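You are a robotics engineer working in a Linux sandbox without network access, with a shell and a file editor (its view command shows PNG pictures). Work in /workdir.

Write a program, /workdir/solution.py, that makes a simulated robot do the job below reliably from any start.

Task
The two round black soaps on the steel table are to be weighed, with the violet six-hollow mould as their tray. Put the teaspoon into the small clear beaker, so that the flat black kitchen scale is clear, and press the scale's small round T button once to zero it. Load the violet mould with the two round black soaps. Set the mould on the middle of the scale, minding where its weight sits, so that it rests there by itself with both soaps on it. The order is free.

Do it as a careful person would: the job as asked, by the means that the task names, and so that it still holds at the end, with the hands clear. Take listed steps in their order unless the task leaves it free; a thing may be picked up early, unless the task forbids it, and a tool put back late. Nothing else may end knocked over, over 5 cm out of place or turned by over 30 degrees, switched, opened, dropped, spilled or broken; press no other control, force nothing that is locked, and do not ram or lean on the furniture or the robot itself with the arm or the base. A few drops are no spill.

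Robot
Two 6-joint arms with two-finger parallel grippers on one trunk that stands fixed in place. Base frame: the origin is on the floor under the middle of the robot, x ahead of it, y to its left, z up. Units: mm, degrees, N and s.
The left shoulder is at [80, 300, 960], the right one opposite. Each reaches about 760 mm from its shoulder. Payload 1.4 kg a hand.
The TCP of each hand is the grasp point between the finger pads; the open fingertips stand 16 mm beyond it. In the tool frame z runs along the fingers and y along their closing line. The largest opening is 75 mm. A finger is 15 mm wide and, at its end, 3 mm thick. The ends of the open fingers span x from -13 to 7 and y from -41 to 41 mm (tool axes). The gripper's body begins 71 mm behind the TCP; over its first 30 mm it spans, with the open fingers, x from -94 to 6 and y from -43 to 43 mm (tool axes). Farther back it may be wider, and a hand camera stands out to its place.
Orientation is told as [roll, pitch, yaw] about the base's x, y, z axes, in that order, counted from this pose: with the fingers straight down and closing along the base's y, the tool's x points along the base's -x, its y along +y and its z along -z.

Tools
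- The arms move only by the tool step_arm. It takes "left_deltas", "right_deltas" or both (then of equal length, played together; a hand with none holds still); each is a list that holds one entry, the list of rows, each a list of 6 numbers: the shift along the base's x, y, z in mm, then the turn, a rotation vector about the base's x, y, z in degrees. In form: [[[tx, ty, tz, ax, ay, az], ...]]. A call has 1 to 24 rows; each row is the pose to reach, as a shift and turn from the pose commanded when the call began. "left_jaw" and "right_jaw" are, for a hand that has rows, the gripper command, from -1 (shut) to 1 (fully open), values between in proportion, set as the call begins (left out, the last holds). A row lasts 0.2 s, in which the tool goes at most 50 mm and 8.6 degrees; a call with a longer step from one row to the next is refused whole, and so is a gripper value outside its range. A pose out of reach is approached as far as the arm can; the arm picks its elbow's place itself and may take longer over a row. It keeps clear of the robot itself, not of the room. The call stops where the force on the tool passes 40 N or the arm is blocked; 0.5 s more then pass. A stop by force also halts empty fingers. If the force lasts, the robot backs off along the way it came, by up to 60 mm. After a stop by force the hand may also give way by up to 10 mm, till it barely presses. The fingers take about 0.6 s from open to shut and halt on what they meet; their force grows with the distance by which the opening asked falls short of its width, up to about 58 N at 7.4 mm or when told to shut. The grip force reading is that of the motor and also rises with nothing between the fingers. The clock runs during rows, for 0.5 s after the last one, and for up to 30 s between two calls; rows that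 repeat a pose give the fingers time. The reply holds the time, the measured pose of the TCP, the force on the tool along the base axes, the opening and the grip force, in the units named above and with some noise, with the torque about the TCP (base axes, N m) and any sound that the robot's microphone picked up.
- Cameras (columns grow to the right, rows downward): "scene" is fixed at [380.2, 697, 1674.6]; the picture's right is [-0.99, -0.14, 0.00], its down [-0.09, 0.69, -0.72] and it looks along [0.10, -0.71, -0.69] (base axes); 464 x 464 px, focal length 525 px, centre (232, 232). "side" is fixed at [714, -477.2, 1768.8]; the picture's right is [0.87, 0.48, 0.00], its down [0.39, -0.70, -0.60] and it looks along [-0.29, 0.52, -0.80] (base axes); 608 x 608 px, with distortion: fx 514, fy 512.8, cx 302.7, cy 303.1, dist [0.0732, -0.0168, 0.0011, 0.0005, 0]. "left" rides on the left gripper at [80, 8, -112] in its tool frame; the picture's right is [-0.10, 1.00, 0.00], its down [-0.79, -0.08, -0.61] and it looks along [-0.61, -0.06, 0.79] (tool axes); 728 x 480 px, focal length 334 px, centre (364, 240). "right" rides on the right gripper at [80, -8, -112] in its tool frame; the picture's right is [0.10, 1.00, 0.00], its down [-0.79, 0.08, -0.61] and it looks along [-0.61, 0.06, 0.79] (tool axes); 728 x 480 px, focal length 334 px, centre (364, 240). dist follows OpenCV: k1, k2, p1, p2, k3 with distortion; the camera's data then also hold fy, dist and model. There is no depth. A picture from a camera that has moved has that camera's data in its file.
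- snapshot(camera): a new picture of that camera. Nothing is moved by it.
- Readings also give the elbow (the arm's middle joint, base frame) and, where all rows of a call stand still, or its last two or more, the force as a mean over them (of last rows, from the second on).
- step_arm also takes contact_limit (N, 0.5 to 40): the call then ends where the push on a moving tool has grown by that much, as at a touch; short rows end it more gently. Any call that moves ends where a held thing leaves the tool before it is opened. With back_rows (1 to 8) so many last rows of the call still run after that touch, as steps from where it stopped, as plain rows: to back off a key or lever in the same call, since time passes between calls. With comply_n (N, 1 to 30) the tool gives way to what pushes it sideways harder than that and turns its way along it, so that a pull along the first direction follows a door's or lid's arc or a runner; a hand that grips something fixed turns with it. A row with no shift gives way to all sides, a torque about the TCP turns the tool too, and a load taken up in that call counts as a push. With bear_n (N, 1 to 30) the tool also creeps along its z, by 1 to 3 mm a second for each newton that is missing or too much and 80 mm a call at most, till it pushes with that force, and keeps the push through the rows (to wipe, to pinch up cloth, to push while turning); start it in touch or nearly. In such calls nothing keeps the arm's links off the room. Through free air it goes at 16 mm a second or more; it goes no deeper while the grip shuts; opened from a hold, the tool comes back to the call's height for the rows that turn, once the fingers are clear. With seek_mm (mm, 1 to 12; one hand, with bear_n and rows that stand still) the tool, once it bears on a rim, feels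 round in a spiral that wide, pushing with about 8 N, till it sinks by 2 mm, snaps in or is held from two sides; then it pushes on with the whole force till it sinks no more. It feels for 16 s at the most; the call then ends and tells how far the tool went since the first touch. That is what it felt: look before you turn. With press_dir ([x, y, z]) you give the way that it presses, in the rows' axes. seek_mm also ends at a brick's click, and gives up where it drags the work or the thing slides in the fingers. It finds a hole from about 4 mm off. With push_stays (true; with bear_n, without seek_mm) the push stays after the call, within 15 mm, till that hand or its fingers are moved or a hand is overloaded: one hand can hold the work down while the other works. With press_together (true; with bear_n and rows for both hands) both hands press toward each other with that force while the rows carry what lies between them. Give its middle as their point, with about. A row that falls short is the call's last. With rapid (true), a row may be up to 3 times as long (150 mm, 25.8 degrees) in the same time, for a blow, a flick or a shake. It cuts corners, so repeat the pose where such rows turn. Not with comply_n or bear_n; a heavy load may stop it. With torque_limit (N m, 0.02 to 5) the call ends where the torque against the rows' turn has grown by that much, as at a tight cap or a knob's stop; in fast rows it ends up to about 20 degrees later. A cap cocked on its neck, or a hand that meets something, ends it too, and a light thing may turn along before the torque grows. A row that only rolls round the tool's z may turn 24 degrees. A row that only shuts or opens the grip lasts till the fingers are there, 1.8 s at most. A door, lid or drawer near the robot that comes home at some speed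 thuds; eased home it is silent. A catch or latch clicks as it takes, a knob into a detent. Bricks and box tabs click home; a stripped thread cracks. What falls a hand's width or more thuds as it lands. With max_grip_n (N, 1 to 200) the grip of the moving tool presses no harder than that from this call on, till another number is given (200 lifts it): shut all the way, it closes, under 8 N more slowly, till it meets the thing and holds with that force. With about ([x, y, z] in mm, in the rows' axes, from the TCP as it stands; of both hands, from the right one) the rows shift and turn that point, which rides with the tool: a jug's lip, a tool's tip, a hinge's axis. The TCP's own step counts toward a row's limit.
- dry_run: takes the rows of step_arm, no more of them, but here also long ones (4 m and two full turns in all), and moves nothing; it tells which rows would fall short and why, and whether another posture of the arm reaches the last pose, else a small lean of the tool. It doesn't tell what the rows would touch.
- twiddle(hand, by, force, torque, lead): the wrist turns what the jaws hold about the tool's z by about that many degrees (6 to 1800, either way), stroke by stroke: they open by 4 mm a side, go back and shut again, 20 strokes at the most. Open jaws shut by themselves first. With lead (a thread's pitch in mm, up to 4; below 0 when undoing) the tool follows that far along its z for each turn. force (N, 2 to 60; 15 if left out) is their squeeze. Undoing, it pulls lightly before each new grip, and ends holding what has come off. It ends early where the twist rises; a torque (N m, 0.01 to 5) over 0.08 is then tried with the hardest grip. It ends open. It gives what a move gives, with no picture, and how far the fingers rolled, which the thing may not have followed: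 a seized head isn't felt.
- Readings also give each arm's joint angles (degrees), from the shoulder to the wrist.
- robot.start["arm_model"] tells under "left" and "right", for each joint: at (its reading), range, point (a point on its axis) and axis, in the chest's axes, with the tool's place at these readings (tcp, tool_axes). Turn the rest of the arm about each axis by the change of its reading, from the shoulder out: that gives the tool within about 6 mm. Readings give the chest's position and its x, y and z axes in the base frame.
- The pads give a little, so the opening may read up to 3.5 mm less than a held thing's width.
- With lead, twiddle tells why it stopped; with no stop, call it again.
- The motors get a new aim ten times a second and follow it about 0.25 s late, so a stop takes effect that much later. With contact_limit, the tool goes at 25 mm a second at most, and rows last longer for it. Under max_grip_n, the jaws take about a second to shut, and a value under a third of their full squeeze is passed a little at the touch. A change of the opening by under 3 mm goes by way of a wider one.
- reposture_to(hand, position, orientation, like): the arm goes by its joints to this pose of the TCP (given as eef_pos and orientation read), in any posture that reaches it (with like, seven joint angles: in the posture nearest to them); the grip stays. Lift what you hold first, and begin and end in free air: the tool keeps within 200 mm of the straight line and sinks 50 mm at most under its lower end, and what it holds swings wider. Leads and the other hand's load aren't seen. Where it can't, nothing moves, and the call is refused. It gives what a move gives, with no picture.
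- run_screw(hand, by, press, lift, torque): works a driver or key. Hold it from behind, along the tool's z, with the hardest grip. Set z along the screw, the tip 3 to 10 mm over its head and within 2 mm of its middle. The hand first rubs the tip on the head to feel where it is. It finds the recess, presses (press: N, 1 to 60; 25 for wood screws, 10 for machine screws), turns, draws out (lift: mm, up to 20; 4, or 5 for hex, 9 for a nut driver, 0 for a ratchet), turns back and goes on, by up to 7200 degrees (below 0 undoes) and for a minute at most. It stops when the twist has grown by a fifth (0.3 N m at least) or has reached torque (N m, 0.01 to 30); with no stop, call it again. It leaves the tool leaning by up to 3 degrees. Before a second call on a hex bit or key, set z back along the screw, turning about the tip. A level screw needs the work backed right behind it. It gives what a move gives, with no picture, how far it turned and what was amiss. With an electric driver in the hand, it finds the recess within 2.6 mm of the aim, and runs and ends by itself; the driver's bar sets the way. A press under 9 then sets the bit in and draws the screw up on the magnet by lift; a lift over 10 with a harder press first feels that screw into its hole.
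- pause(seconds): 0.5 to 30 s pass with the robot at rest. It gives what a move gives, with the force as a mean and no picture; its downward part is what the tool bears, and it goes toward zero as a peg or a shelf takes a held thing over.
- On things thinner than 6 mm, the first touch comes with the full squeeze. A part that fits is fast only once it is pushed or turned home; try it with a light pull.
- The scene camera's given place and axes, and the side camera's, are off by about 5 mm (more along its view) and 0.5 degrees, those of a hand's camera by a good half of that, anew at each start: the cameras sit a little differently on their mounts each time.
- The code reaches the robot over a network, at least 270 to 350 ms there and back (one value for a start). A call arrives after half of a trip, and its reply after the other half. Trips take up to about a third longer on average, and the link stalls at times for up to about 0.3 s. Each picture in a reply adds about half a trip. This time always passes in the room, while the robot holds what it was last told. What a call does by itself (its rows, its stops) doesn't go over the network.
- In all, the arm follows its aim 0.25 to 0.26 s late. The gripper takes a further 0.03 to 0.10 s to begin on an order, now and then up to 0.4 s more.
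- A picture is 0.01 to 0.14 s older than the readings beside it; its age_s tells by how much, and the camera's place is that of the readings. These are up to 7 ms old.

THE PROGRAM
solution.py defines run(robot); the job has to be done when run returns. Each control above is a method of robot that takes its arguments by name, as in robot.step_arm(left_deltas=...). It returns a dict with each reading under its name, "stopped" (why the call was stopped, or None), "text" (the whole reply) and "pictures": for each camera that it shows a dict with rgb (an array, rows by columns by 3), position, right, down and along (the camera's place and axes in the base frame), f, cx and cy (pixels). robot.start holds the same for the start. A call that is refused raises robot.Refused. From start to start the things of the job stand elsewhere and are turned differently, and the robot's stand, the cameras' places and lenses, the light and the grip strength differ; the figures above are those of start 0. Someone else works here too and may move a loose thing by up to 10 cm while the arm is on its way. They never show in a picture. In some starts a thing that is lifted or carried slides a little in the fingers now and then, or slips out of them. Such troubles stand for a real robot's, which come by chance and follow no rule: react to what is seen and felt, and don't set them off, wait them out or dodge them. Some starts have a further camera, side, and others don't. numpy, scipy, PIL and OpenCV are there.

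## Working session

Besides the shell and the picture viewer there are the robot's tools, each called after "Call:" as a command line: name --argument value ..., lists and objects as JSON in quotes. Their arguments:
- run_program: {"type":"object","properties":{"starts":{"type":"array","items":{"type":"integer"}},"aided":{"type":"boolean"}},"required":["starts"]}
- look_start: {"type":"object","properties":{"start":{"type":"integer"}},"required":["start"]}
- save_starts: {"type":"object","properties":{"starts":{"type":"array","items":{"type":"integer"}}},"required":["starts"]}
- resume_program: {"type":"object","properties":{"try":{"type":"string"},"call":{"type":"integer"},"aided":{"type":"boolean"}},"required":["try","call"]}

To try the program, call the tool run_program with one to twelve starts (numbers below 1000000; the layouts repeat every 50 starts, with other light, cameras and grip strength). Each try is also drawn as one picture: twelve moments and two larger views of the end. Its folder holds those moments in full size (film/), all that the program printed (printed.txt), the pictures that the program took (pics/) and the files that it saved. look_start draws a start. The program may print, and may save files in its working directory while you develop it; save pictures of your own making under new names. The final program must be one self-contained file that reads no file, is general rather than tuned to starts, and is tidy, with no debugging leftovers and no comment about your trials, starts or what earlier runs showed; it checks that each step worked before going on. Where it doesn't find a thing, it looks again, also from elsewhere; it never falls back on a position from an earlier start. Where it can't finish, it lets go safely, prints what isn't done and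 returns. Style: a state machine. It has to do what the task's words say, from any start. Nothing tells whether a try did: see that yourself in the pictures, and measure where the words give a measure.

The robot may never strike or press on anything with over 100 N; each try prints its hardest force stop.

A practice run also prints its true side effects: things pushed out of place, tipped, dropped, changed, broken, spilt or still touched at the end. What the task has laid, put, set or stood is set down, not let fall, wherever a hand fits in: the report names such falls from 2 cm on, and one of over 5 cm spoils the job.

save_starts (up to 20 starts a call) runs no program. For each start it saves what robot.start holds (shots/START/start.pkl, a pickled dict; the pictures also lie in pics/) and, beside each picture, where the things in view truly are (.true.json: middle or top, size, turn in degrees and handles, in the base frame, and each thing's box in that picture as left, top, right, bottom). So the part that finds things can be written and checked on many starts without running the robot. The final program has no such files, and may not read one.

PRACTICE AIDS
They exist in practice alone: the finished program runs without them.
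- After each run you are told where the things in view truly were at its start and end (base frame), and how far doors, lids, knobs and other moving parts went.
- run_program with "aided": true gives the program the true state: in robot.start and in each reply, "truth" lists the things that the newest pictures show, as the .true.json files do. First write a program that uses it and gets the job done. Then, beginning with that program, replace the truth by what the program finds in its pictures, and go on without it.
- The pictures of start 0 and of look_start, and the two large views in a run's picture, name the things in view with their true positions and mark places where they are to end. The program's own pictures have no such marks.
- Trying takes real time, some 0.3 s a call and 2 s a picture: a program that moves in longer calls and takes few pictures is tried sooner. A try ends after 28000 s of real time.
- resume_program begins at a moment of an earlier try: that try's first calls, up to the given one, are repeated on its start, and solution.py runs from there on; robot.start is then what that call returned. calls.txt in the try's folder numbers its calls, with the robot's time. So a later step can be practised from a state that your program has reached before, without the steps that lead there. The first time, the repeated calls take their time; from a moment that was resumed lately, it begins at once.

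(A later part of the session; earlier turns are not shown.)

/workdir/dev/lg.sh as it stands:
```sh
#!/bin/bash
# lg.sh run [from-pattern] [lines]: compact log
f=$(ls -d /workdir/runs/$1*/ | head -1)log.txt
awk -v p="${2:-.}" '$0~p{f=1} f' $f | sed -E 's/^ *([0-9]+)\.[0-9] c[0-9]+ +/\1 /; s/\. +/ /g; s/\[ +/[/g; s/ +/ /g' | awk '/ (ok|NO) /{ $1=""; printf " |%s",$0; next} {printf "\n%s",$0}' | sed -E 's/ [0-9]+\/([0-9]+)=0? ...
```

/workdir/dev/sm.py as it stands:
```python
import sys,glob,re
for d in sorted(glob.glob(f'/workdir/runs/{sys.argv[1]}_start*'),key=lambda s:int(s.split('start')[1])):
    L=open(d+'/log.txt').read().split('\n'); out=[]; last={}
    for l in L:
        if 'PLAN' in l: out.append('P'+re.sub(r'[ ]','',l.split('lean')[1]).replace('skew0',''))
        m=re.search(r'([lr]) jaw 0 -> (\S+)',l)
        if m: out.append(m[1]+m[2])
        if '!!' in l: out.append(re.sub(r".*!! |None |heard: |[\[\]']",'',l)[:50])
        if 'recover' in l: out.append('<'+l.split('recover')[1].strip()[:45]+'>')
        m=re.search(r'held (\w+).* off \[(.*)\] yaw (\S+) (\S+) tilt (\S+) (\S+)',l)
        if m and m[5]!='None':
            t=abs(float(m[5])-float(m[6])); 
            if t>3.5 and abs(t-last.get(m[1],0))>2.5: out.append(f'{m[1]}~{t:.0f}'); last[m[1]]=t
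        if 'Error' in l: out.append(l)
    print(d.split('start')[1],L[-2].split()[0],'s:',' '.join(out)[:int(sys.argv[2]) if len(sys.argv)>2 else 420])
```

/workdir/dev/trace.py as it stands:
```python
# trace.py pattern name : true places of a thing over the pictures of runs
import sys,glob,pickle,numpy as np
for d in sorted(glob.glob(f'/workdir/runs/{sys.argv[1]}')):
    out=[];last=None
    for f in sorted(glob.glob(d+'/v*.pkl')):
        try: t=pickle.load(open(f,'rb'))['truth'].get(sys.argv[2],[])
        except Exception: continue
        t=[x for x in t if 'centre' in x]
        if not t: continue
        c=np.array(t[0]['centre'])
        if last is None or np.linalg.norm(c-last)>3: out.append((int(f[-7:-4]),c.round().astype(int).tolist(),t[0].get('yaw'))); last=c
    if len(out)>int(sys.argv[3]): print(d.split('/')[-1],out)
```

Call:
run_program --starts '[130,131,133,134,136,137,138,140]' --aided true

```text
start 130: the program ran to its end; ended at 539 s after 325 calls; force stops 0; side effects: none; picture: runs/035_start130/film.png
truly, at the start (base frame, mm): teaspoon middle [565.0, 44.0, 925.0], turned 90.0 degrees; lab beaker middle [528.0, 277.0, 947.0], turned 66.0 degrees; kitchen scale tare button middle [534.0, -5.0, 919.0], slid to -0.0 (shut 0.0, open 2.0); round charcoal soap middle [530.0, -380.0, 912.0], turned -90.0 degrees; left violet soap mould middle [570.0, -180.0, 915.0], turned 0.0 degrees; round charcoal soap middle [650.0, -380.0, 912.0], turned -90.0 degrees; kitchen scale pan top [638.0, 50.0, 918.0], turned -90.0 degrees; kitchen scale middle [620.0, 50.0, 909.0], turned -90.0 degrees
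truly, at the end (base frame, mm): teaspoon middle [529.0, 268.0, 964.0], turned 57.0 degrees; lab beaker middle [534.0, 274.0, 947.0], turned 73.0 degrees; kitchen scale tare button middle [534.0, -5.0, 919.0], slid to -0.0 (shut 0.0, open 2.0); round charcoal soap middle [669.0, 16.0, 960.0], turned -65.0 degrees; left violet soap mould middle [637.0, 53.0, 933.0], turned 20.0 degrees; round charcoal soap middle [637.0, 81.0, 960.0], turned -40.0 degrees
truly, parts that move: kitchen scale tare button slides from 0 (shut) to 2 (open) mm: -0 at the start, -0 to 2 on the way, -0 at the end; blender's run key slides from 0 (shut) to 2 (open) mm: -0 at the start, -0 to -0 on the way, -0 at the end
load_soap: the right arm was stopped: the held thing left the tool
load_soap: the right arm was stopped: the held thing left the tool
load_soap: the right arm was stopped: the held thing left the tool
set_mould: the right arm was stopped: the held thing left the tool
set_mould: the right arm was stopped: the held thing left the tool
load_soap: the soap 2 is not held well (0.1 mm)
Done.

start 131: the program ran to its end; ended at 543 s after 328 calls; force stops 0; side effects: round charcoal soap was let fall 2 cm into its place; picture: runs/035_start131/film.png
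truly, at the start (base frame, mm): teaspoon middle [589.0, 189.0, 925.0], turned -159.0 degrees; lab beaker middle [514.0, 419.0, 947.0], turned -70.0 degrees; kitchen scale tare button middle [484.0, 95.0, 919.0], slid to -0.0 (shut 0.0, open 2.0); round charcoal soap middle [480.0, -280.0, 912.0], turned -90.0 degrees; left violet soap mould middle [520.0, -80.0, 915.0], turned 0.0 degrees; round charcoal soap middle [600.0, -280.0, 912.0], turned -90.0 degrees; kitchen scale pan top [588.0, 150.0, 918.0], turned -90.0 degrees; kitchen scale middle [570.0, 150.0, 909.0], turned -90.0 degrees
truly, at the end (base frame, mm): teaspoon middle [522.0, 412.0, 964.0], turned 138.0 degrees; lab beaker middle [514.0, 419.0, 947.0], turned -70.0 degrees; kitchen scale tare button middle [484.0, 95.0, 919.0], slid to -0.0 (shut 0.0, open 2.0); round charcoal soap middle [601.0, 113.0, 960.0], turned -100.0 degrees; left violet soap mould middle [591.0, 148.0, 933.0], turned -1.0 degrees; round charcoal soap middle [602.0, 177.0, 960.0], turned -64.0 degrees; kitchen scale pan top [588.0, 150.0, 918.0], turned -90.0 degrees; kitchen scale middle [570.0, 150.0, 909.0], turned -90.0 degrees
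truly, parts that move: kitchen scale tare button slides from 0 (shut) to 2 (open) mm: -0 at the start, -0 to 2 on the way, -0 at the end
load_soap: the right arm was stopped: the held thing left the tool
load_soap: the right arm was stopped: stopped in row 8 (right hand): the held thing left the tool; the commanded pose is now the measured one
load_soap: the right arm was stopped: the held thing left the tool
load_soap: the soap 2 is not where it was
load_soap: the right arm was stopped: stopped in row 16 (right hand): the held thing left the tool; the commanded pose is now the measured one
set_mould: the left arm was stopped: the held thing left the tool
set_mould: the left arm was stopped: stopped in row 10 (left hand): the held thing left the tool; the commanded pose is now the measured one
Done.

start 133: the program ran to its end; ended at 571 s after 323 calls; force stops 0; side effects: none; picture: runs/035_start133/film.png
truly, at the start (base frame, mm): teaspoon middle [627.0, 84.0, 925.0], turned 142.0 degrees; lab beaker middle [534.0, 327.0, 947.0], turned -7.0 degrees; kitchen scale tare button middle [534.0, 45.0, 919.0], slid to -0.0 (shut 0.0, open 2.0); round charcoal soap middle [530.0, -330.0, 912.0], turned -90.0 degrees; left violet soap mould middle [570.0, -130.0, 915.0], turned 0.0 degrees; round charcoal soap middle [650.0, -330.0, 912.0], turned -90.0 degrees; kitchen scale pan top [638.0, 100.0, 918.0], turned -90.0 degrees; kitchen scale middle [620.0, 100.0, 909.0], turned -90.0 degrees; splash goggles middle [816.0, 491.0, 919.0], turned -87.0 degrees
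truly, at the end (base frame, mm): teaspoon middle [540.0, 334.0, 964.0], turned -136.0 degrees; lab beaker middle [534.0, 327.0, 947.0], turned -7.0 degrees; kitchen scale tare button middle [534.0, 45.0, 919.0], slid to -0.0 (shut 0.0, open 2.0); round charcoal soap middle [652.0, 64.0, 960.0], turned -42.0 degrees; left violet soap mould middle [633.0, 98.0, 933.0], turned 10.0 degrees; round charcoal soap middle [642.0, 138.0, 960.0], turned -51.0 degrees; kitchen scale pan top [638.0, 100.0, 918.0], turned -90.0 degrees; kitchen scale middle [620.0, 100.0, 909.0], turned -90.0 degrees
truly, parts that move: kitchen scale tare button slides from 0 (shut) to 2 (open) mm: -0 at the start, -0 to 2 on the way, -0 at the end; blender's run key slides from 0 (shut) to 2 (open) mm: -0 at the start, -0 to -0 on the way, -0 at the end
insert_spoon: the beaker is out of reach with this grip
load_soap: the right arm was stopped: the held thing left the tool
load_soap: the right arm was stopped: the held thing left the tool
load_soap: the right arm was stopped: the held thing left the tool
set_mould: the left arm was stopped: the held thing left the tool
set_mould: the left arm was stopped: the held thing left the tool
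Done.

start 134: the program ran to its end; ended at 555 s after 341 calls; force stops 0; side effects: none; picture: runs/035_start134/film.png
truly, at the start (base frame, mm): teaspoon middle [561.0, 101.0, 925.0], turned -101.0 degrees; lab beaker middle [465.0, 277.0, 947.0], turned 145.0 degrees; kitchen scale tare button middle [484.0, 45.0, 919.0], slid to -0.0 (shut 0.0, open 2.0); round charcoal soap middle [480.0, -330.0, 912.0], turned -90.0 degrees; left violet soap mould middle [520.0, -130.0, 915.0], turned 0.0 degrees; round charcoal soap middle [600.0, -330.0, 912.0], turned -90.0 degrees; kitchen scale pan top [588.0, 100.0, 918.0], turned -90.0 degrees; kitchen scale middle [570.0, 100.0, 909.0], turned -90.0 degrees
truly, at the end (base frame, mm): teaspoon middle [463.0, 257.0, 971.0], turned 86.0 degrees; lab beaker middle [465.0, 277.0, 947.0], turned 145.0 degrees; kitchen scale tare button middle [484.0, 45.0, 919.0], slid to -0.0 (shut 0.0, open 2.0); round charcoal soap middle [607.0, 56.0, 960.0], turned -60.0 degrees; left violet soap mould middle [585.0, 99.0, 933.0], turned 10.0 degrees; round charcoal soap middle [596.0, 125.0, 960.0], turned -53.0 degrees; kitchen scale pan top [588.0, 100.0, 918.0], turned -90.0 degrees; kitchen scale middle [570.0, 100.0, 909.0], turned -90.0 degrees
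truly, parts that move: kitchen scale tare button slides from 0 (shut) to 2 (open) mm: -0 at the start, -0 to 2 on the way, -0 at the end
load_soap: the right arm was stopped: the held thing left the tool
load_soap: the right arm was stopped: the held thing left the tool
load_soap: the right arm was stopped: the held thing left the tool
set_mould: the left arm was stopped: the held thing left the tool
set_mould: the left arm was stopped: the held thing left the tool
Done.

start 136: the program ran to its end; ended at 507 s after 291 calls; force stops 0; side effects: none; picture: runs/035_start136/film.png
truly, at the start (base frame, mm): teaspoon middle [557.0, 144.0, 925.0], turned 158.0 degrees; lab beaker middle [437.0, 344.0, 947.0], turned -27.0 degrees; kitchen scale tare button middle [434.0, 45.0, 919.0], slid to -0.0 (shut 0.0, open 2.0); round charcoal soap middle [430.0, -330.0, 912.0], turned -90.0 degrees; left violet soap mould middle [470.0, -130.0, 915.0], turned 0.0 degrees; round charcoal soap middle [550.0, -330.0, 912.0], turned -90.0 degrees; kitchen scale pan top [538.0, 100.0, 918.0], turned -90.0 degrees; kitchen scale middle [520.0, 100.0, 909.0], turned -90.0 degrees; splash goggles middle [716.0, 491.0, 919.0], turned -87.0 degrees
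truly, at the end (base frame, mm): teaspoon middle [446.0, 339.0, 964.0], turned 143.0 degrees; lab beaker middle [437.0, 344.0, 947.0], turned -27.0 degrees; kitchen scale tare button middle [434.0, 45.0, 919.0], slid to -0.0 (shut 0.0, open 2.0); round charcoal soap middle [552.0, 53.0, 960.0], turned -62.0 degrees; left violet soap mould middle [533.0, 98.0, 933.0], turned 9.0 degrees; round charcoal soap middle [536.0, 131.0, 960.0], turned -54.0 degrees; kitchen scale pan top [538.0, 100.0, 918.0], turned -90.0 degrees; kitchen scale middle [520.0, 100.0, 909.0], turned -90.0 degrees
truly, parts that move: kitchen scale tare button slides from 0 (shut) to 2 (open) mm: -0 at the start, -0 to 2 on the way, -0 at the end; blender's run key slides from 0 (shut) to 2 (open) mm: -0 at the start, -0 to -0 on the way, -0 at the end
load_soap: the right arm was stopped: the held thing left the tool
load_soap: the right arm was stopped: the held thing left the tool
set_mould: the left arm was stopped: the held thing left the tool
set_mould: the left arm was stopped: the held thing left the tool
Done.

start 137: the program ran to its end; ended at 1120 s after 670 calls; force stops 0; side effects: left violet soap mould was let fall 2 cm into its place; picture: runs/035_start137/film.png
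truly, at the start (base frame, mm): teaspoon middle [611.0, 130.0, 925.0], turned 168.0 degrees; lab beaker middle [632.0, 272.0, 947.0], turned -88.0 degrees; kitchen scale tare button middle [484.0, 45.0, 919.0], slid to -0.0 (shut 0.0, open 2.0); round charcoal soap middle [480.0, -330.0, 912.0], turned -90.0 degrees; left violet soap mould middle [520.0, -130.0, 915.0], turned 0.0 degrees; round charcoal soap middle [600.0, -330.0, 912.0], turned -90.0 degrees; kitchen scale pan top [588.0, 100.0, 918.0], turned -90.0 degrees; kitchen scale middle [570.0, 100.0, 909.0], turned -90.0 degrees
truly, at the end (base frame, mm): teaspoon middle [651.0, 252.0, 973.0], turned 135.0 degrees; lab beaker middle [632.0, 272.0, 947.0], turned -88.0 degrees; kitchen scale tare button middle [484.0, 45.0, 919.0], slid to -0.0 (shut 0.0, open 2.0); round charcoal soap middle [607.0, 44.0, 960.0], turned 25.0 degrees; left violet soap mould middle [577.0, 78.0, 933.0], turned 31.0 degrees; round charcoal soap middle [562.0, 119.0, 960.0], turned -28.0 degrees; kitchen scale pan top [588.0, 100.0, 918.0], turned -90.0 degrees; kitchen scale middle [570.0, 100.0, 909.0], turned -90.0 degrees
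truly, parts that move: kitchen scale tare button slides from 0 (shut) to 2 (open) mm: -0 at the start, -0 to 2 on the way, -0 at the end; induction plate heat dial turns from 210 (shut) to 0 (open) degrees: 210 at the start, 210 to 210 on the way, 210 at the end
insert_spoon: the beaker is out of reach with this grip
clear_scale: the left arm was stopped: stopped in row 4 (left hand): the held thing left the tool; the commanded pose is now the measured one
load_soap: the right arm was stopped: the held thing left the tool
load_soap: the right arm was stopped: the held thing left the tool
load_soap: the right arm was stopped: the held thing left the tool
set_mould: the right arm was stopped: the held thing left the tool
set_mould: the mould is not held well (0.0 mm)
set_mould: the left arm was stopped: the held thing left the tool
recover: the scale is not to be seen
load_soap: the left arm was stopped: stopped in row 7 (left hand): the held thing left the tool; the commanded pose is now the measured one
recover: the scale is not to be seen
set_mould: the scale is not to be seen
set_mould: the scale is not to be seen
set_mould: the scale is not to be seen
set_mould: the scale is not to be seen
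Not done: setting the mould on the middle of the scale
Not done: the last check

start 138: the program ran to its end; ended at 405 s after 230 calls; force stops 0; side effects: round charcoal soap was let fall 2 cm into its place; round charcoal soap was let fall 2 cm into its place; picture: runs/035_start138/film.png
truly, at the start (base frame, mm): teaspoon middle [552.0, 87.0, 925.0], turned -113.0 degrees; lab beaker middle [491.0, 286.0, 947.0], turned 164.0 degrees; kitchen scale tare button middle [484.0, 45.0, 919.0], slid to -0.0 (shut 0.0, open 2.0); round charcoal soap middle [480.0, -330.0, 912.0], turned -90.0 degrees; left violet soap mould middle [520.0, -130.0, 915.0], turned 0.0 degrees; round charcoal soap middle [600.0, -330.0, 912.0], turned -90.0 degrees; kitchen scale pan top [588.0, 100.0, 918.0], turned -90.0 degrees; kitchen scale middle [570.0, 100.0, 909.0], turned -90.0 degrees
truly, at the end (base frame, mm): teaspoon middle [507.0, 293.0, 971.0], turned -168.0 degrees; lab beaker middle [491.0, 286.0, 947.0], turned 164.0 degrees; kitchen scale tare button middle [484.0, 45.0, 919.0], slid to -0.0 (shut 0.0, open 2.0); round charcoal soap middle [627.0, 48.0, 960.0], turned -21.0 degrees; left violet soap mould middle [586.0, 73.0, 933.0], turned 51.0 degrees; round charcoal soap middle [562.0, 108.0, 960.0], turned -12.0 degrees; kitchen scale pan top [588.0, 100.0, 918.0], turned -90.0 degrees; kitchen scale middle [570.0, 100.0, 909.0], turned -90.0 degrees
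truly, parts that move: kitchen scale tare button slides from 0 (shut) to 2 (open) mm: -0 at the start, -0 to 2 on the way, -0 at the end
load_soap: the right arm was stopped: the held thing left the tool
load_soap: the right arm was stopped: the held thing left the tool
load_soap: the right arm was stopped: the held thing left the tool
set_mould: the left arm was stopped: the held thing left the tool
Done.

start 140: the program ran to its end; ended at 1228 s after 721 calls; force stops 0; side effects: none; picture: runs/035_start140/film.png
truly, at the start (base frame, mm): teaspoon middle [506.0, 116.0, 925.0], turned -10.0 degrees; lab beaker middle [531.0, 304.0, 947.0], turned -73.0 degrees; kitchen scale tare button middle [434.0, 95.0, 919.0], slid to -0.0 (shut 0.0, open 2.0); round charcoal soap middle [430.0, -280.0, 912.0], turned -90.0 degrees; left violet soap mould middle [470.0, -80.0, 915.0], turned 0.0 degrees; round charcoal soap middle [550.0, -280.0, 912.0], turned -90.0 degrees; kitchen scale pan top [538.0, 150.0, 918.0], turned -90.0 degrees; kitchen scale middle [520.0, 150.0, 909.0], turned -90.0 degrees
truly, at the end (base frame, mm): teaspoon middle [546.0, 343.0, 970.0], turned -142.0 degrees; lab beaker middle [532.0, 328.0, 947.0], turned -75.0 degrees; round charcoal soap middle [549.0, 111.0, 960.0], turned -65.0 degrees; left violet soap mould middle [537.0, 150.0, 933.0], turned 0.0 degrees; round charcoal soap middle [546.0, 190.0, 960.0], turned -59.0 degrees; kitchen scale pan top [538.0, 150.0, 918.0], turned -90.0 degrees; kitchen scale middle [520.0, 150.0, 909.0], turned -90.0 degrees
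truly, parts that move: kitchen scale tare button slides from 0 (shut) to 2 (open) mm: -0 at the start, -0 to 2 on the way, -0 at the end; blender's run key slides from 0 (shut) to 2 (open) mm: -0 at the start, -0 to -0 on the way, -0 at the end; induction plate heat dial turns from 210 (shut) to 0 (open) degrees: 210 at the start, 210 to 210 on the way, 210 at the end
load_soap: the right arm was stopped: the held thing left the tool
load_soap: the right arm was stopped: the held thing left the tool
set_mould: the left arm was stopped: the held thing left the tool
set_mould: the left arm was stopped: the held thing left the tool
inspect: the scale is not to be seen
inspect: the scale is not to be seen
inspect: the scale is not to be seen
inspect: the scale is not to be seen
inspect: the scale is not to be seen
inspect: the scale is not to be seen
inspect: the scale is not to be seen
set_mould: the scale is not to be seen
set_mould: the scale is not to be seen
set_mould: the scale is not to be seen
set_mould: the scale is not to be seen
Not done: setting the mould on the middle of the scale
Not done: the last check
```

```bash
cd /workdir; python3 dev/trace.py '035_start13[78]' mould 0;  python3 dev/trace.py '035_start140' mould 0; dev/lg.sh 035_start138 'set_mould' 200 | grep -vE "cand|^[0-9]+ pic [0-9]+ scene" | cut -c1-170 | sed -n '12,60p'
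```

```text
035_start137 [(1, [520, -130, 915], 0.0), (97, [547, -33, 927], 14.0), (107, [546, -30, 927], 13.0), (117, [577, 78, 933], 31.0)]
035_start138 [(1, [520, -130, 915], 0.0), (59, [571, 47, 933], 8.0), (69, [584, 69, 960], 50.0), (71, [586, 73, 933], 51.0)]
035_start140 [(1, [470, -80, 915], 0.0), (64, [512, 66, 933], 6.0), (74, [520, 86, 933], 7.0), (84, [535, 148, 959], 0.0), (86, [537, 150, 933], 0.0)]
305 pic 58 left | ok mould n178 .80 s5 [-3.3 -2.2] 0 | NO scale n44 .23 s0 [-2 -2.2] 0 | ok soap 1 n48 .71 s0 [-1.2 -2.3] | NO soap 2 n38 .53 s0 [-0.9 -1.3]
307 l 1r [470 -92 952.] tilt 50 miss [0.1 0.4 0.3] 0.1 w 56.3 F 2 mg 14 
309 l 4r [470 -93 922.] tilt 50 miss [-0.3 0.1 -2.3] 0.2 w 56.3 F 2 mg 15 
310 l 1r [470 -92 923.] tilt 50 miss [-0.5 0.8 -1.5] 0.2 w 56.3 F 6 mg 16 T
312 l jaw 0 -> 20.3
312 -- carry left
315 l 6r [472 -94 970.] tilt 51 miss [1.2 -0.9 3.3] 1.0 w 20.3 F 9 mg 12 
323 !! DROP mould 17 23
323 l 22r [527 75 976.] tilt 52 miss [-4.9 -54.2 9.6] 3.9 w 50.2 F 4 mg 14 [6.1 -2.4 4.2 -0.2 2.7 3.3] [0 0 0 0 0 0.]
323 ===== recover the left arm was stopped: the held thing left the tool
325 l jaw 56 -> 55.8
327 l 4r [530 73 1042.] tilt 55 miss [3.3 -1.5 16.2] 2.8 w 55.8 F 4 mg 21 [-0 1.1 0.6 1.1 0.2 0.1] [-0 0.6 0.2 0.4 0.2 0.1]
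331 l 16r [287 336 1074.] tilt 12 miss [2 0.2 8.4] 1.2 w 75.0 F 5 mg 4 
331 pic 60 side | ok mould n311 .86 s2 [-2.1 -3.2] -1 | ok scale n65 .65 s0 [-1.7 -2.4] 0 | NO beaker n105 .34 s0 [-4.6 -1.8] | ok mould n311 .83 s2 [-2.4 -2.6] -1 | ok s
331 -- find mould
336 l 13r [484 86 1069.] tilt 31 miss [-0.4 -0.9 5.3] 0.7 w 75.0 F 8 mg 2 
336 pic 61 left | ok mould n287 .80 s7 [-3.1 -2.6] -1 | NO scale n28 .68 s1 [-1.7 -2.4] 0
336 -- find scale
338 l 2r [490 132 1045.] tilt 24 miss [-1.6 3.5 -2.4] 0.8 w 75.0 F 3 mg 8 
338 pic 62 left | ok mould n272 .81 s5 [-3.2 -2.4] -0 | ok scale n67 .93 s1 [-1.6 -2.4] 0 | NO beaker n13 .69 s0 [-4.5 -1.9]
338 -- find soap 1
342 l 11r [284 336 1067.] tilt 11 miss [-1.7 0.3 1.4] 0.3 w 75.0 F 4 mg 1 
345 r 9r [456 -123 1083.] tilt 26 miss [1.5 2.6 2.6] 0.8 w 74.7 F 9 mg 4 
345 pic 63 right | ok mould n265 .80 s1 [-3.3 -2.4] -0 | NO scale n30 .80 s0 [-1.6 -2.5] 0 | NO beaker n105 .33 s1 [-4.5 -1.9]
345 -- find soap 2
348 r 3r [447 -201 1082.] tilt 25 miss [1.5 -0.5 1 ] 0.2 w 74.7 F 7 mg 10 
348 pic 64 right | ok mould n254 .80 s2 [-3.3 -2.6] -0 | ok scale n30 .83 s0 [-1.6 -2.5] 0 | ok soap 1 n27 1.00 s1 [-2.9 -3 ]
348 ===== set_mould 
348 pic 66 side | ok mould n273 .96 s2 [-3.7 -1.6] -0 | ok scale n63 .70 s0 [-2.2 -1.6] 0 | ok soap 1 n53 .74 s1 [-1.8 -1.8] | ok soap 2 n53 .75 s4 [-4.2 -4.8] | NO beake
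348 -- take right mould
354 r 10r [512 79 985.] tilt 49 miss [-4.4 3.1 -7.3] 1.0 w 56.3 F 14 mg 5 
354 pic 67 right | ok mould n182 .63 s4 [-3.9 -3.4] -0 | NO scale n19 .26 s0 [-2.4 -3.3] 0 | ok soap 1 n55 .44 s0 [-1.9 -3.1] | ok soap 2 n43 .53 s0 [-3.8 -5.3] | NO beak
356 r 1r [515 78 969.] tilt 50 miss [-0.9 1.4 -0.3] 0.2 w 56.3 F 8 mg 13 
356 pic 68 right | ok mould n165 .58 s3 [-4 -3.4] -0 | NO scale n36 .28 s3 [-2.4 -3.3] 0 | NO soap 1 n42 .21 s0 [-1.9 -3.2] | NO soap 2 n43 .33 s0 [-3.8 -5.3]
358 r 1r [517 76 970.] tilt 50 miss [0.9 -0.4 1.2] 0.2 w 56.3 F 3 mg 13 
359 r 1r [515 78 970.] tilt 50 miss [-0.8 1.4 1.4] 0.4 w 56.3 F 8 mg 13 
360 r 1r [516 76 968.] tilt 50 miss [0.2 -1 -0.5] 0.2 w 56.3 F 1 mg 13 
362 r 4r [517 77 943.] tilt 50 miss [1.2 0.3 0.7] 0.3 w 56.3 F 4 mg 13 
364 r 1r [514 75 939.] tilt 49 miss [-1.8 -1.3 -3.2] 0.7 w 56.3 F 1 mg 15 T
366 r jaw 0 -> 17.9
366 -- carry right
368 r 4r [519 78 982.] tilt 51 miss [1.8 -0.4 9.6] 1.5 w 17.8 F 9 mg 12 [0.1 1 -0.4 0.9 -0.3 -0.1] [0 0.6 -0.4 0.4 -0.3 -0.1]
373 r 22r [524 55 975.] tilt 50 miss [0.8 -1.3 1.7] 0.5 w 17.8 F 6 mg 13 
373 pic 70 side | NO scale n15 .93 s0 [-2.4 -3.3] 0 | NO beaker n105 .35 s0 [-5.2 -2.7] | NO beaker n62 .37 s0 [-5.2 -2.7]
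373 -- set_down right
376 r 1r [524 56 975.] tilt 50 miss [0.7 0 0.9] 0.3 w 17.8 F 8 mg 18 
379 r 10r [525 58 946.] tilt 51 miss [1.6 1.9 9.7] 1.2 w 17.8 F 3 mg 18 T [0 0.5 0.7 -0.1 0.4 0.2] [-0.1 0.6 0.4 -0.4 0.1 0.3]
380 r 3r [525 58 945.] tilt 51 miss [1 1.7 9.4] 0.9 w 17.8 F 5 mg 20 T [-0 0.4 0.9 -0.5 0.2 0.1] [-0.1 0.6 0.4 -0.4 0.3 0.3]
382 r jaw 56 -> 56.2
```

```bash
cd /workdir; python3 dev/sm.py 035 900 | sed -E 's/<the (right|left) arm was stopped[^>]*>//g; s/stopped in row [0-9]+ \((left|right) hand\): the held thing left?/SLIP/g' | cut -c1-420; python3 dev/trace.py '0[23][0-9]_start*' scale 1; awk '/take right mould/{n++} n==2' runs/035_start137/log.txt | head -32 | cut -c1-150 | grep -v "soap\|beaker"
```

```text
130 539.0 s: P[-30,180,-20,-20] r2.2 l0.0 click r63.6 DROP soap 12 24  r66.1 DROP soap 4 13  r62.0 DROP soap 7 9  r62.9 r19.2 DROP mould 5 23  r62.4 r18.7 click DROP mould 6 17  r0.1 <the soap 2 is not held well (0.1 mm)> click r18.5
131 542.4 s: P[-20,180,40,0]relay l6.7 P[-30,180,10,10] l7.0 l0.0 click r63.1 DROP soap 23 24  r63.4 SLIP  r63.1 DROP soap 8 17  <the soap 2 is not where it was> r62.3 SLIP  r62.3 l19.2 click DROP mould 11 22  l20.0 SLIP  l19.9
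133 570.5 s: P[-20,180,47,0]relay l7.0 P[-20,180,10,20] l2.3 <the beaker is out of reach with this grip> P[-30,180,17,20] l6.1 l0.2 click r62.8 DROP soap 23 24  r63.4 DROP soap 9 17  r62.1 DROP soap 5 10  r62.9 l18.1 DROP mould 2 22  l18.8 click DROP mould 5 21  l19.3
134 554.6 s: P[-20,180,-20,20] l2.0 l0.0 click r62.8 DROP soap 12 24  r62.8 DROP soap 11 13  r62.6 DROP soap 13 16  r62.7 l20.1 click DROP mould 12 22  l18.2 DROP mould 8 11  l18.7 l19.5
136 506.7 s: P[-20,180,32,0]relay l6.5 P[-30,180,2,10] l7.0 l0.0 click r63.2 DROP soap 21 24  r62.7 r63.0 DROP soap 9 16  r62.9 l18.9 click DROP mould 8 22  l18.6 "left hand out of reach, approached as far as the  DROP mould 4 14  l19.6
137 1119.9 s: P[-20,180,40,0]relay l6.7 P[-30,180,10,10] l1.7 <the beaker is out of reach with this grip> P[-30,180,10,10] l6.8 SLIP   P[-40,180,17,0]over l7.5 l0.3 click r63.0 DROP soap 11 24  r62.9 DROP soap 8 14  r62.5 r63.5 DROP soap 7 17  r63.0 r18.8 click DROP mould 9 23  l18.7 <the mould is not held well (0.0 mm)> l19.1 DROP mould 10 13  <the scale is not to be seen> l62.3 SLIP   <the scale is not to be seen> 
138 405.0 s: P[-20,180,-12,20] l1.8 l0.0 click r63.5 DROP soap 8 24  r62.6 DROP soap 15 16  r63.5 DROP soap 15 17  l20.3 DROP mould 17 23  r17.9
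140 1227.8 s: l5.0 P[-30,0,40,0] l6.7 l0.0 click r62.9 DROP soap 17 24  r63.1 r63.1 DROP soap 10 17  r63.0 l18.5 DROP mould 14 23  l19.6 DROP mould 2 9  l19.0 <the scale is not to be seen> <the scale is not to be seen> <the scale is not to be seen> <the scale is not to be seen> <the scale is not to be seen> <the scale is not to be seen> <the scale is not to be seen> <the scale is not to be seen> <the scale is not to 
```

```bash
cd /workdir; wc -l src/*; cat src/g_job.py
```

```text
  349 src/a_core.py
  286 src/b_view.py
  111 src/c_room.py
   88 src/d_things.py
  230 src/e_world.py
  228 src/f_plans.py
  450 src/g_job.py
 1742 total


# ---------------------------------------------------------------- moving, looking, taking and setting down

class Worker:
    """The skills that the job is made of."""

    def __init__(self, robot):
        self.world = World(robot)
        self.arms = list(self.world.arms.values())

    def other(self, arm):
        return self.arms[1 - self.arms.index(arm)]

    def balls(self, arm, width=0.0):
        balls = whole_hand(max(arm.width, width))
        return np.vstack([balls, moved_balls(arm.held.frame, body_balls(arm.held.name))]) if arm.held else balls

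    def travel(self, arm, goal, opening=75):
        jaw = {} if arm.held else {"jaw": opening}
        arm.go(route(arm, goal, self.world.room(), self.balls(arm, *jaw.values()), 25 if arm.held else 38), **jaw)
        self.check_hold(arm)

    def lift_off(self, arm):
        T = arm.true_pose()
        arm.go(arm.joints_for(np.array([arm.raised(T, height) for height in (12, 24, 36, HOVER)])))

    def park(self, arm):
        """Out of the way, at the same joint readings each time."""
        if not arm.parked:
            side = np.sign(arm.chain.base[1])
            q = arm.chain.joints(pose([290, 340 * side, TABLE + 165], hand_turn(10 * side, 12)))
            self.travel(arm, arm.true_pose(q))
            arm.parked = True

    def stand_back(self):
        for arm in self.arms:
            self.park(arm)

    def turn_to(self, arm, point, swing, distance):
        self.travel(arm, viewpoint(arm, point, self.world.room(), self.balls(arm, 75), swing, distance))

    def calibrate(self, arm):
        """Learn from a picture of the mould where this hand truly is."""
        world = self.world
        for swing in (0, 25, -25):
            self.park(self.other(arm))
            mould = world.place("mould")[:3, 3]
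            self.turn_to(arm, mould + [0, 0.2 * (arm.chain.base[1] - mould[1]), 20], swing, 300)
            view = world.picture(arm.hand)
            if world.spot("mould") and world.track(view, "mould", coarse=True):
                return
        raise Setback(f"the {arm.hand} hand does not see the mould")

    def lookouts(self, name):
        """Where to look for a thing: where it was, where the fixed cameras suggest, then all over the table."""
        world, views = self.world, self.world.first.values()
        if name in world.belief.part:
            last = world.place(name)[:3, 3]
            yield from ((last, 0), (last, -25 * np.sign(last[1])))
            self.stand_back()
            views = world.overview()
        matches = [world.candidates(view, name, *WORK_AREA)[0] for view in views]
        yield from ((T[:3, 3], 0) for _, T, _ in sorted(matches, key=lambda match: -match[0]))
        yield from ((np.array([x, y, TABLE]), 0) for y in (380, 220, 60, -100, -260, -420) for x in (480, 640))

    def look_for(self, name, point, swing):
        """Whether the nearer hand's camera finds a thing round this point."""
        arm = min(self.arms, key=lambda arm: np.linalg.norm(point - arm.chain.base))
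        self.park(self.other(arm))
        self.turn_to(arm, point + SIZES[kind_of(name)][3] / 2 * Z, swing, 290)
        view, seen = self.world.look(arm.hand)
        return name in seen or self.world.search(view, name, point, (170, 170))

    def find(self, name):
        if not any(self.look_for(name, *lookout) for lookout in self.lookouts(name)):
            raise Setback(f"the {name} is not to be seen")

    def refresh(self, *names):
        """Make sure that these things are still where they were."""
        seen = self.world.check_overview()
        for name in names:
            if name not in seen:
                self.find(name)

    def confirm(self, arm, name):
        """Make sure with the hand's camera that a thing is where it was, give or take a nudge.

        From beside its rim the clear beaker hardly shows, so the fixed cameras help."""
        view, seen = self.world.look(arm.hand)
        if name == "beaker" and name not in seen:
            seen = self.world.check_overview()
        if name not in seen | self.world.faint:
            self.world.belief.loosen(name, [5, 5, 4 * (name not in SOAPS)])
            if not self.world.track(view, name, reach=24):
                raise Setback(f"the {name} is not where it was", name)

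    def check_hold(self, arm):
        if arm.held:
            name = arm.held.name
            narrowest, widest = HANDLING[kind_of(name)].widths
            if not narrowest <= arm.width <= widest:
                raise Setback(f"the {name} is not held well ({arm.width:.1f} mm)", name)

    def take(self, arm, name, grip, opening=None, hold=None):
        """Come over a thing, make sure of its place, go down and shut the fingers."""
        world, how = self.world, HANDLING[kind_of(name)]
        self.travel(arm, arm.raised(world.place(name) @ grip, HOVER), opening or how.opening)
        self.confirm(arm, name)
        if arm.margin(world.place(name) @ grip) < -1:
            raise Setback(f"the {name} lies out of reach for this grip")
        close = max(how.near, 60 - (grip @ arm.mount)[2, 3])
        arm.settle(arm.raised(world.place(name) @ grip, close), within=2.5)
        self.confirm(arm, name)
        goal = world.place(name) @ grip
        arm.settle(world.place(name) @ shifted(grip, how.near * Z))
        if name == "spoon":
            arm.move(shifted(goal, -3 * Z), 5, touching=True)
            sinking = abs(goal[2, 1]) * (arm.width - 9) / 2
            arm.move(shifted(goal, -(5 + sinking) * Z), 5, touching=True, jaw=18, max_grip_n=how.squeeze)
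        else:
            arm.move(goal, 8)
            arm.move(goal, 8, touching=True)
        miss = twist_between(arm.true_pose(), goal)
        if abs(miss[2]) > (9 if name == "spoon" else 6):
            raise Setback(f"the fingers do not get down round the {name}", name)
        arm.set_jaw(0, max_grip_n=how.squeeze)
        hold = grip if hold is None else hold
        hold = nudged(hold, np.r_[0, 0, -miss[2] * (name != "spoon"), 0, 0, 0])
        arm.held = Hold(name, inverse(hold), goal @ inverse(hold))
        world.known.discard(name)
        self.check_hold(arm)
        arm.load = (how.weight, arm.held.frame[:3, 3])

    def carry(self, arm, goal, clearance, checked=True):
        """Bring the held thing over the goal, level and no higher than it has to be."""
        begin, end, room = arm.true_pose(), goal @ inverse(arm.held.frame), self.world.room()
        begin = pose(begin[:3, 3], (arm.held.origin @ inverse(arm.held.frame))[:3, :3])
        way = twist_between(begin, end) * [1, 1, 0, 1, 1, 1]
        line = np.array([nudged(begin, way * share) for share in np.linspace(0, 1, 25)])
        for lift in max(end[2, 3] - begin[2, 3], 0) + np.arange(1, HANDLING[kind_of(arm.held.name)].climb + 2, 4):
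            if room.gap(shifted(line, (lift + 2) * Z), self.balls(arm)).min() > 0:
                break
        for T, speed in ((line[0], 8), (line[-1], 11)):
            arm.move(arm.raised(T, lift + clearance, 0), speed)
            if checked:
                self.check_hold(arm)

    def set_down(self, arm, goal):
        """Lower the held thing till it stands at the goal, let go and lift the hand off."""
        name, target = arm.held.name, goal @ inverse(arm.held.frame)
        arm.move(arm.raised(target, max(arm.true_pose()[2, 3] - target[2, 3], 12), 0), 8)
        arm.move(shifted(target, -1 * Z), 4, touching=True)
        arm.load = NO_LOAD
        arm.move(shifted(target, -2 * Z), 4, touching=True)
        self.let_go(arm, HANDLING[kind_of(name)].opening)
        self.world.put(name, goal)
        self.lift_off(arm)

    def put_back(self, arm):
        """Set the held thing down where it was taken. False if it has fallen out of the fingers."""
        name, frame, origin = arm.held
        strayed = length(twist_between(arm.true_pose() @ frame, origin))
        if "left the tool" in str(arm.reply["stopped"]) or arm.width < 0.3:
            self.let_go(arm, HANDLING[kind_of(name)].opening)
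            self.world.put(name, arm.true_pose() @ frame, 12.0)
            self.world.fallen.add(name)
            return False
        if strayed > 40:
            if name == "spoon":
                arm.go(route(arm, arm.raised(origin @ inverse(frame), 20), self.world.room(), self.balls(arm), 20))
            else:
                self.carry(arm, origin, 15, checked=False)
        self.set_down(arm, origin)
        return True

    def let_go(self, arm, opening):
        arm.held, arm.load = None, NO_LOAD
        arm.set_jaw(opening)


# ---------------------------------------------------------------- the job

MOST_TRIES = 14


class Job(Worker):
    """The state machine. A state does one step, checks it and gives the next state."""

    def __init__(self, robot):
        super().__init__(robot)
        self.achieved, self.doubted, self.failed_grips = set(), set(), []
        self.tries, self.beaker_home, self.mould_spot = Counter(), None, None

    def mould_is_set(self):
        there = apply(inverse(self.world.place("scale")), self.world.place("mould")[:3, 3])
        return self.mould_spot is not None and np.linalg.norm((there - self.mould_spot)[:2]) < 14

    def beaker_in_the_way(self):
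        return self.tries[self.make_room] < 5 and plan_beaker(self.world, self.beaker_home)

    def undone(self):
        """What is still to be done, in words, each with the state that does it, if any can."""
        if "survey" not in self.achieved:
            return [("the whole job: its things are not all found", self.survey)]
        for_spoon = self.clear_scale if "spoon" in self.world.known else self.seek_spoon
        steps = [("spoon in beaker" in self.achieved, "putting the spoon into the beaker: it does not show there",
                  None if "spoon off scale" in self.achieved else for_spoon),
                 ("zero" in self.achieved, "zeroing the scale", self.zero_scale),
                 (not stray_soaps(self.world), "loading the mould with both soaps", self.load_soap),
                 (self.mould_is_set(), "setting the mould on the middle of the scale", self.set_mould),
                 ("inspection" in self.achieved, "the last check", self.inspect)]
        return [(words, state) for done, words, state in steps if not done]

    def choose(self):
        return next((state for _, state in self.undone() if state), None)

    def rise(self):
        for arm in self.arms:
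            arm.move(pose(arm.reading[:3, 3] * [1, 1, 0] + (TABLE + 125) * Z, hand_turn(0, 12)), 30)
        return self.survey

    def survey(self):
        self.stand_back()
        if not self.world.spot("mould"):
            self.find("mould")
        for arm, names in zip(self.arms, (("scale", "beaker"), SOAPS)):
            self.calibrate(arm)
            for name in names:
                self.find(name)
        self.beaker_home = self.world.first_place("beaker")
        self.achieved.add("survey")
        return self.choose()

    def seek_spoon(self):
        """Look for the spoon on the scale from close by, then round it, and last in the beaker."""
        world = self.world
        world.faint.discard("spoon")
        middle = world.place("scale")[:3, 3]
        last = world.place("spoon")[:3, 3] if "spoon" in world.belief.part else None
        near = last is not None and world.over("scale", last) < 15
        for point, swing in ((last if near else middle, 0), (middle, -25), (middle, 25)):
            if self.look_for("spoon", point, swing):
                return self.choose()
            if swing:
                self.stand_back()
                world.overview()
                if world.spot_spoon():
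                    return self.choose()
        if last is None:
            raise Setback("the spoon is not to be seen")
        self.achieved.add("spoon off scale")
        if world.over("beaker", last) < 40 and world.spoon_shows_in_beaker():
            self.achieved.add("spoon in beaker")
        return self.choose()

    def make_room(self):
        """Set the beaker out of the way, no farther from its first place than it has to be."""
        arm, grip, goal = plan_beaker(self.world, self.beaker_home)
        self.park(self.other(arm))
        self.take(arm, "beaker", grip)
        self.carry(arm, goal, 10)
        self.set_down(arm, goal)
        self.find("beaker")
        return self.choose()

    def clear_scale(self):
        """Take the spoon, and either turn it on the scale for a better grip or bring it to the beaker."""
        world = self.world
        if self.beaker_in_the_way():
            return self.make_room
        plan = plan_spoon(world, self.failed_grips)
        if not plan:
            if world.over("scale", world.place("spoon")[:3, 3]) > 70:
                self.achieved.add("spoon off scale")
            raise Setback("no hand can get the spoon into the beaker from where it lies")
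        arm, grip, opening, hold, spot = plan
        self.failed_grips.append(grip)
        self.park(self.other(arm))
        self.take(arm, "spoon", grip, opening, hold)
        arm.move(arm.raised(arm.true_pose(), 25), 10)
        self.check_hold(arm)
        if arm.width < 4.3:
            world.fallen.add("spoon")
            if spot is None:
                arm.held = rolled(arm.held, world.overturned("spoon"))
        if spot is None:
            return self.insert_spoon
        self.travel(arm, shifted(spot @ hold, 25 * Z))
        world.look(arm.hand)
        self.set_down(arm, spot)
        self.failed_grips.pop()
        world.known.discard("spoon")
        return self.seek_spoon

    def insert_spoon(self):
        world = self.world
        arm = next(arm for arm in self.arms if arm.held)
        above, inside = plan_insertion(world, arm)
        self.travel(arm, above)
        if not any(world.track(view, "beaker") for view in world.overview()):
            was = world.place("beaker")
            self.find("beaker")
            if np.linalg.norm((world.place("beaker") - was)[:2, 3]) > 8:
                return self.insert_spoon
            self.park(self.other(arm))
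            above, inside = plan_insertion(world, arm)
            self.travel(arm, above)
        arm.settle(above, 10, within=2.5)
        self.check_hold(arm)
        arm.move(inside, 12)
        arm.move(inside, 12, touching=True)
        self.check_hold(arm)
        self.let_go(arm, 32)
        away = [8 * Z, 16 * Z, *np.linspace(18 * Z, 28 * Z - 55 * inside[:3, 2], 5)]
        world.put("spoon", world.place("beaker"))
        world.known.discard("spoon")
        arm.go(arm.joints_for(shifted(inside, np.array(away))))
        return self.check_beaker

    def check_beaker(self):
        self.stand_back()
        self.world.overview()
        self.find("beaker")
        if not self.world.spoon_shows_in_beaker():
            raise Setback("the spoon does not show in the beaker")
        self.achieved.add("spoon in beaker")
        return self.choose()

    def zero_scale(self):
        world = self.world
        self.refresh("scale", "beaker")
        arm, touch = plan_button(world)
        self.park(self.other(arm))
        self.travel(arm, arm.raised(world.place("scale") @ touch, HOVER), 40)
        self.confirm(arm, "scale")
        arm.settle(shifted(world.place("scale") @ touch, 20 * Z), within=2.5)
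        self.confirm(arm, "scale")
        arm.set_jaw(0, max_grip_n=15)
        touch = world.place("scale") @ touch
        clicks = arm.clicks
        arm.settle(shifted(touch, 11 * Z))
        for depth in (11, 18):
            if arm.clicks == clicks:
                arm.move(shifted(touch, -depth * Z), 6, touching=True)
        if arm.clicks > clicks:
            self.achieved.add("zero")
        self.lift_off(arm)
        world.belief.loosen("scale", [2, 2, 1])
        if arm.clicks == clicks:
            raise Setback("the T button did not click", "scale")
        return self.choose()

    def load_soap(self):
        world = self.world
        self.refresh("mould", *SOAPS)
        spots = {name: soap_spot(world, name) for name in stray_soaps(world)}
        if not spots:
            return self.choose()
        name = min(spots, key=lambda name: spots[name][0] - world.place(name)[0, 3] / 100)
        arm, grip, goal = plan_soap(world, name, spots[name][1])
        on_mould = inverse(world.place("mould")) @ goal
        self.park(self.other(arm))
        self.take(arm, name, grip)
        self.carry(arm, goal, 18)
        self.confirm(arm, "mould")
        self.set_down(arm, world.place("mould") @ on_mould)
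        world.belief.loosen("mould", [1.5, 1.5, 1])
        self.confirm(arm, name)
        return self.choose()

    def set_mould(self):
        world = self.world
        self.refresh(*THINGS[:-1])
        if stray_soaps(world):
            return self.choose()
        if self.beaker_in_the_way():
            return self.make_room
        arm, grip, goal = plan_mould(world)
        on_scale = inverse(world.place("scale")) @ goal
        self.park(self.other(arm))
        self.take(arm, "mould", grip)
        self.mould_spot = None
        riders = {name: inverse(arm.held.origin) @ world.place(name) for name in SOAPS}
        world.known -= set(SOAPS)
        weights = [HANDLING["mould"].weight] + [HANDLING["soap"].weight] * 2
        middle = np.average([10 * Z] + [T[:3, 3] + 12 * Z for T in riders.values()], 0, weights)
        arm.load = (sum(weights), apply(arm.held.frame, middle))
        self.carry(arm, goal, 26)
        world.check_overview()
        goal = world.place("scale") @ on_scale
        self.set_down(arm, goal)
        for name, T in riders.items():
            world.put(name, goal @ T)
        self.mould_spot = on_scale[:3, 3]
        return self.inspect

    def inspect(self):
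        self.world.belief.loosen("scale", [2, 2, 1])
        for name in ("mould", "scale", *SOAPS, "beaker"):
            self.find(name)
        self.stand_back()
        if self.mould_is_set() and not stray_soaps(self.world):
            self.achieved.add("inspection")
        return self.choose()

    def clear_hands(self):
        """Put back what is held and draw the hands back."""
        for arm in self.arms:
            if arm.held:
                self.doubted.add(arm.held.name)
                if not self.put_back(arm):
                    self.doubted |= {"mould", "scale", *SOAPS}
            if arm.true_pose()[2, 3] < TABLE + 90:
                self.lift_off(arm)
        self.stand_back()

    def recover(self):
        """Start afresh with empty hands, and look again at what is in doubt."""
        self.clear_hands()
        self.world.known -= self.doubted & {"spoon"}
        self.world.check_overview()
        doubted, self.doubted = self.doubted, set()
        for name in THINGS[:-1]:
            if name in doubted:
                self.find(name)
        return self.choose()

    def give_up(self):
        try:
            self.clear_hands()
        except (Setback, self.world.robot.Refused):
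            for arm in self.arms:
                self.let_go(arm, 75)

    def run(self):
        state = self.rise
        while state:
            self.tries[state] += 1
            try:
                state = state() if self.tries[state] <= MOST_TRIES else self.give_up()
            except (Setback, self.world.robot.Refused) as setback:
                print(f"{state.__name__}: {setback}")
                self.doubted.update(getattr(setback, "doubted", ()))
                state = self.recover
        print("\n".join("Not done: " + words for words, _ in self.undone()) or "Done.")


def run(robot):
    Job(robot).run()
```

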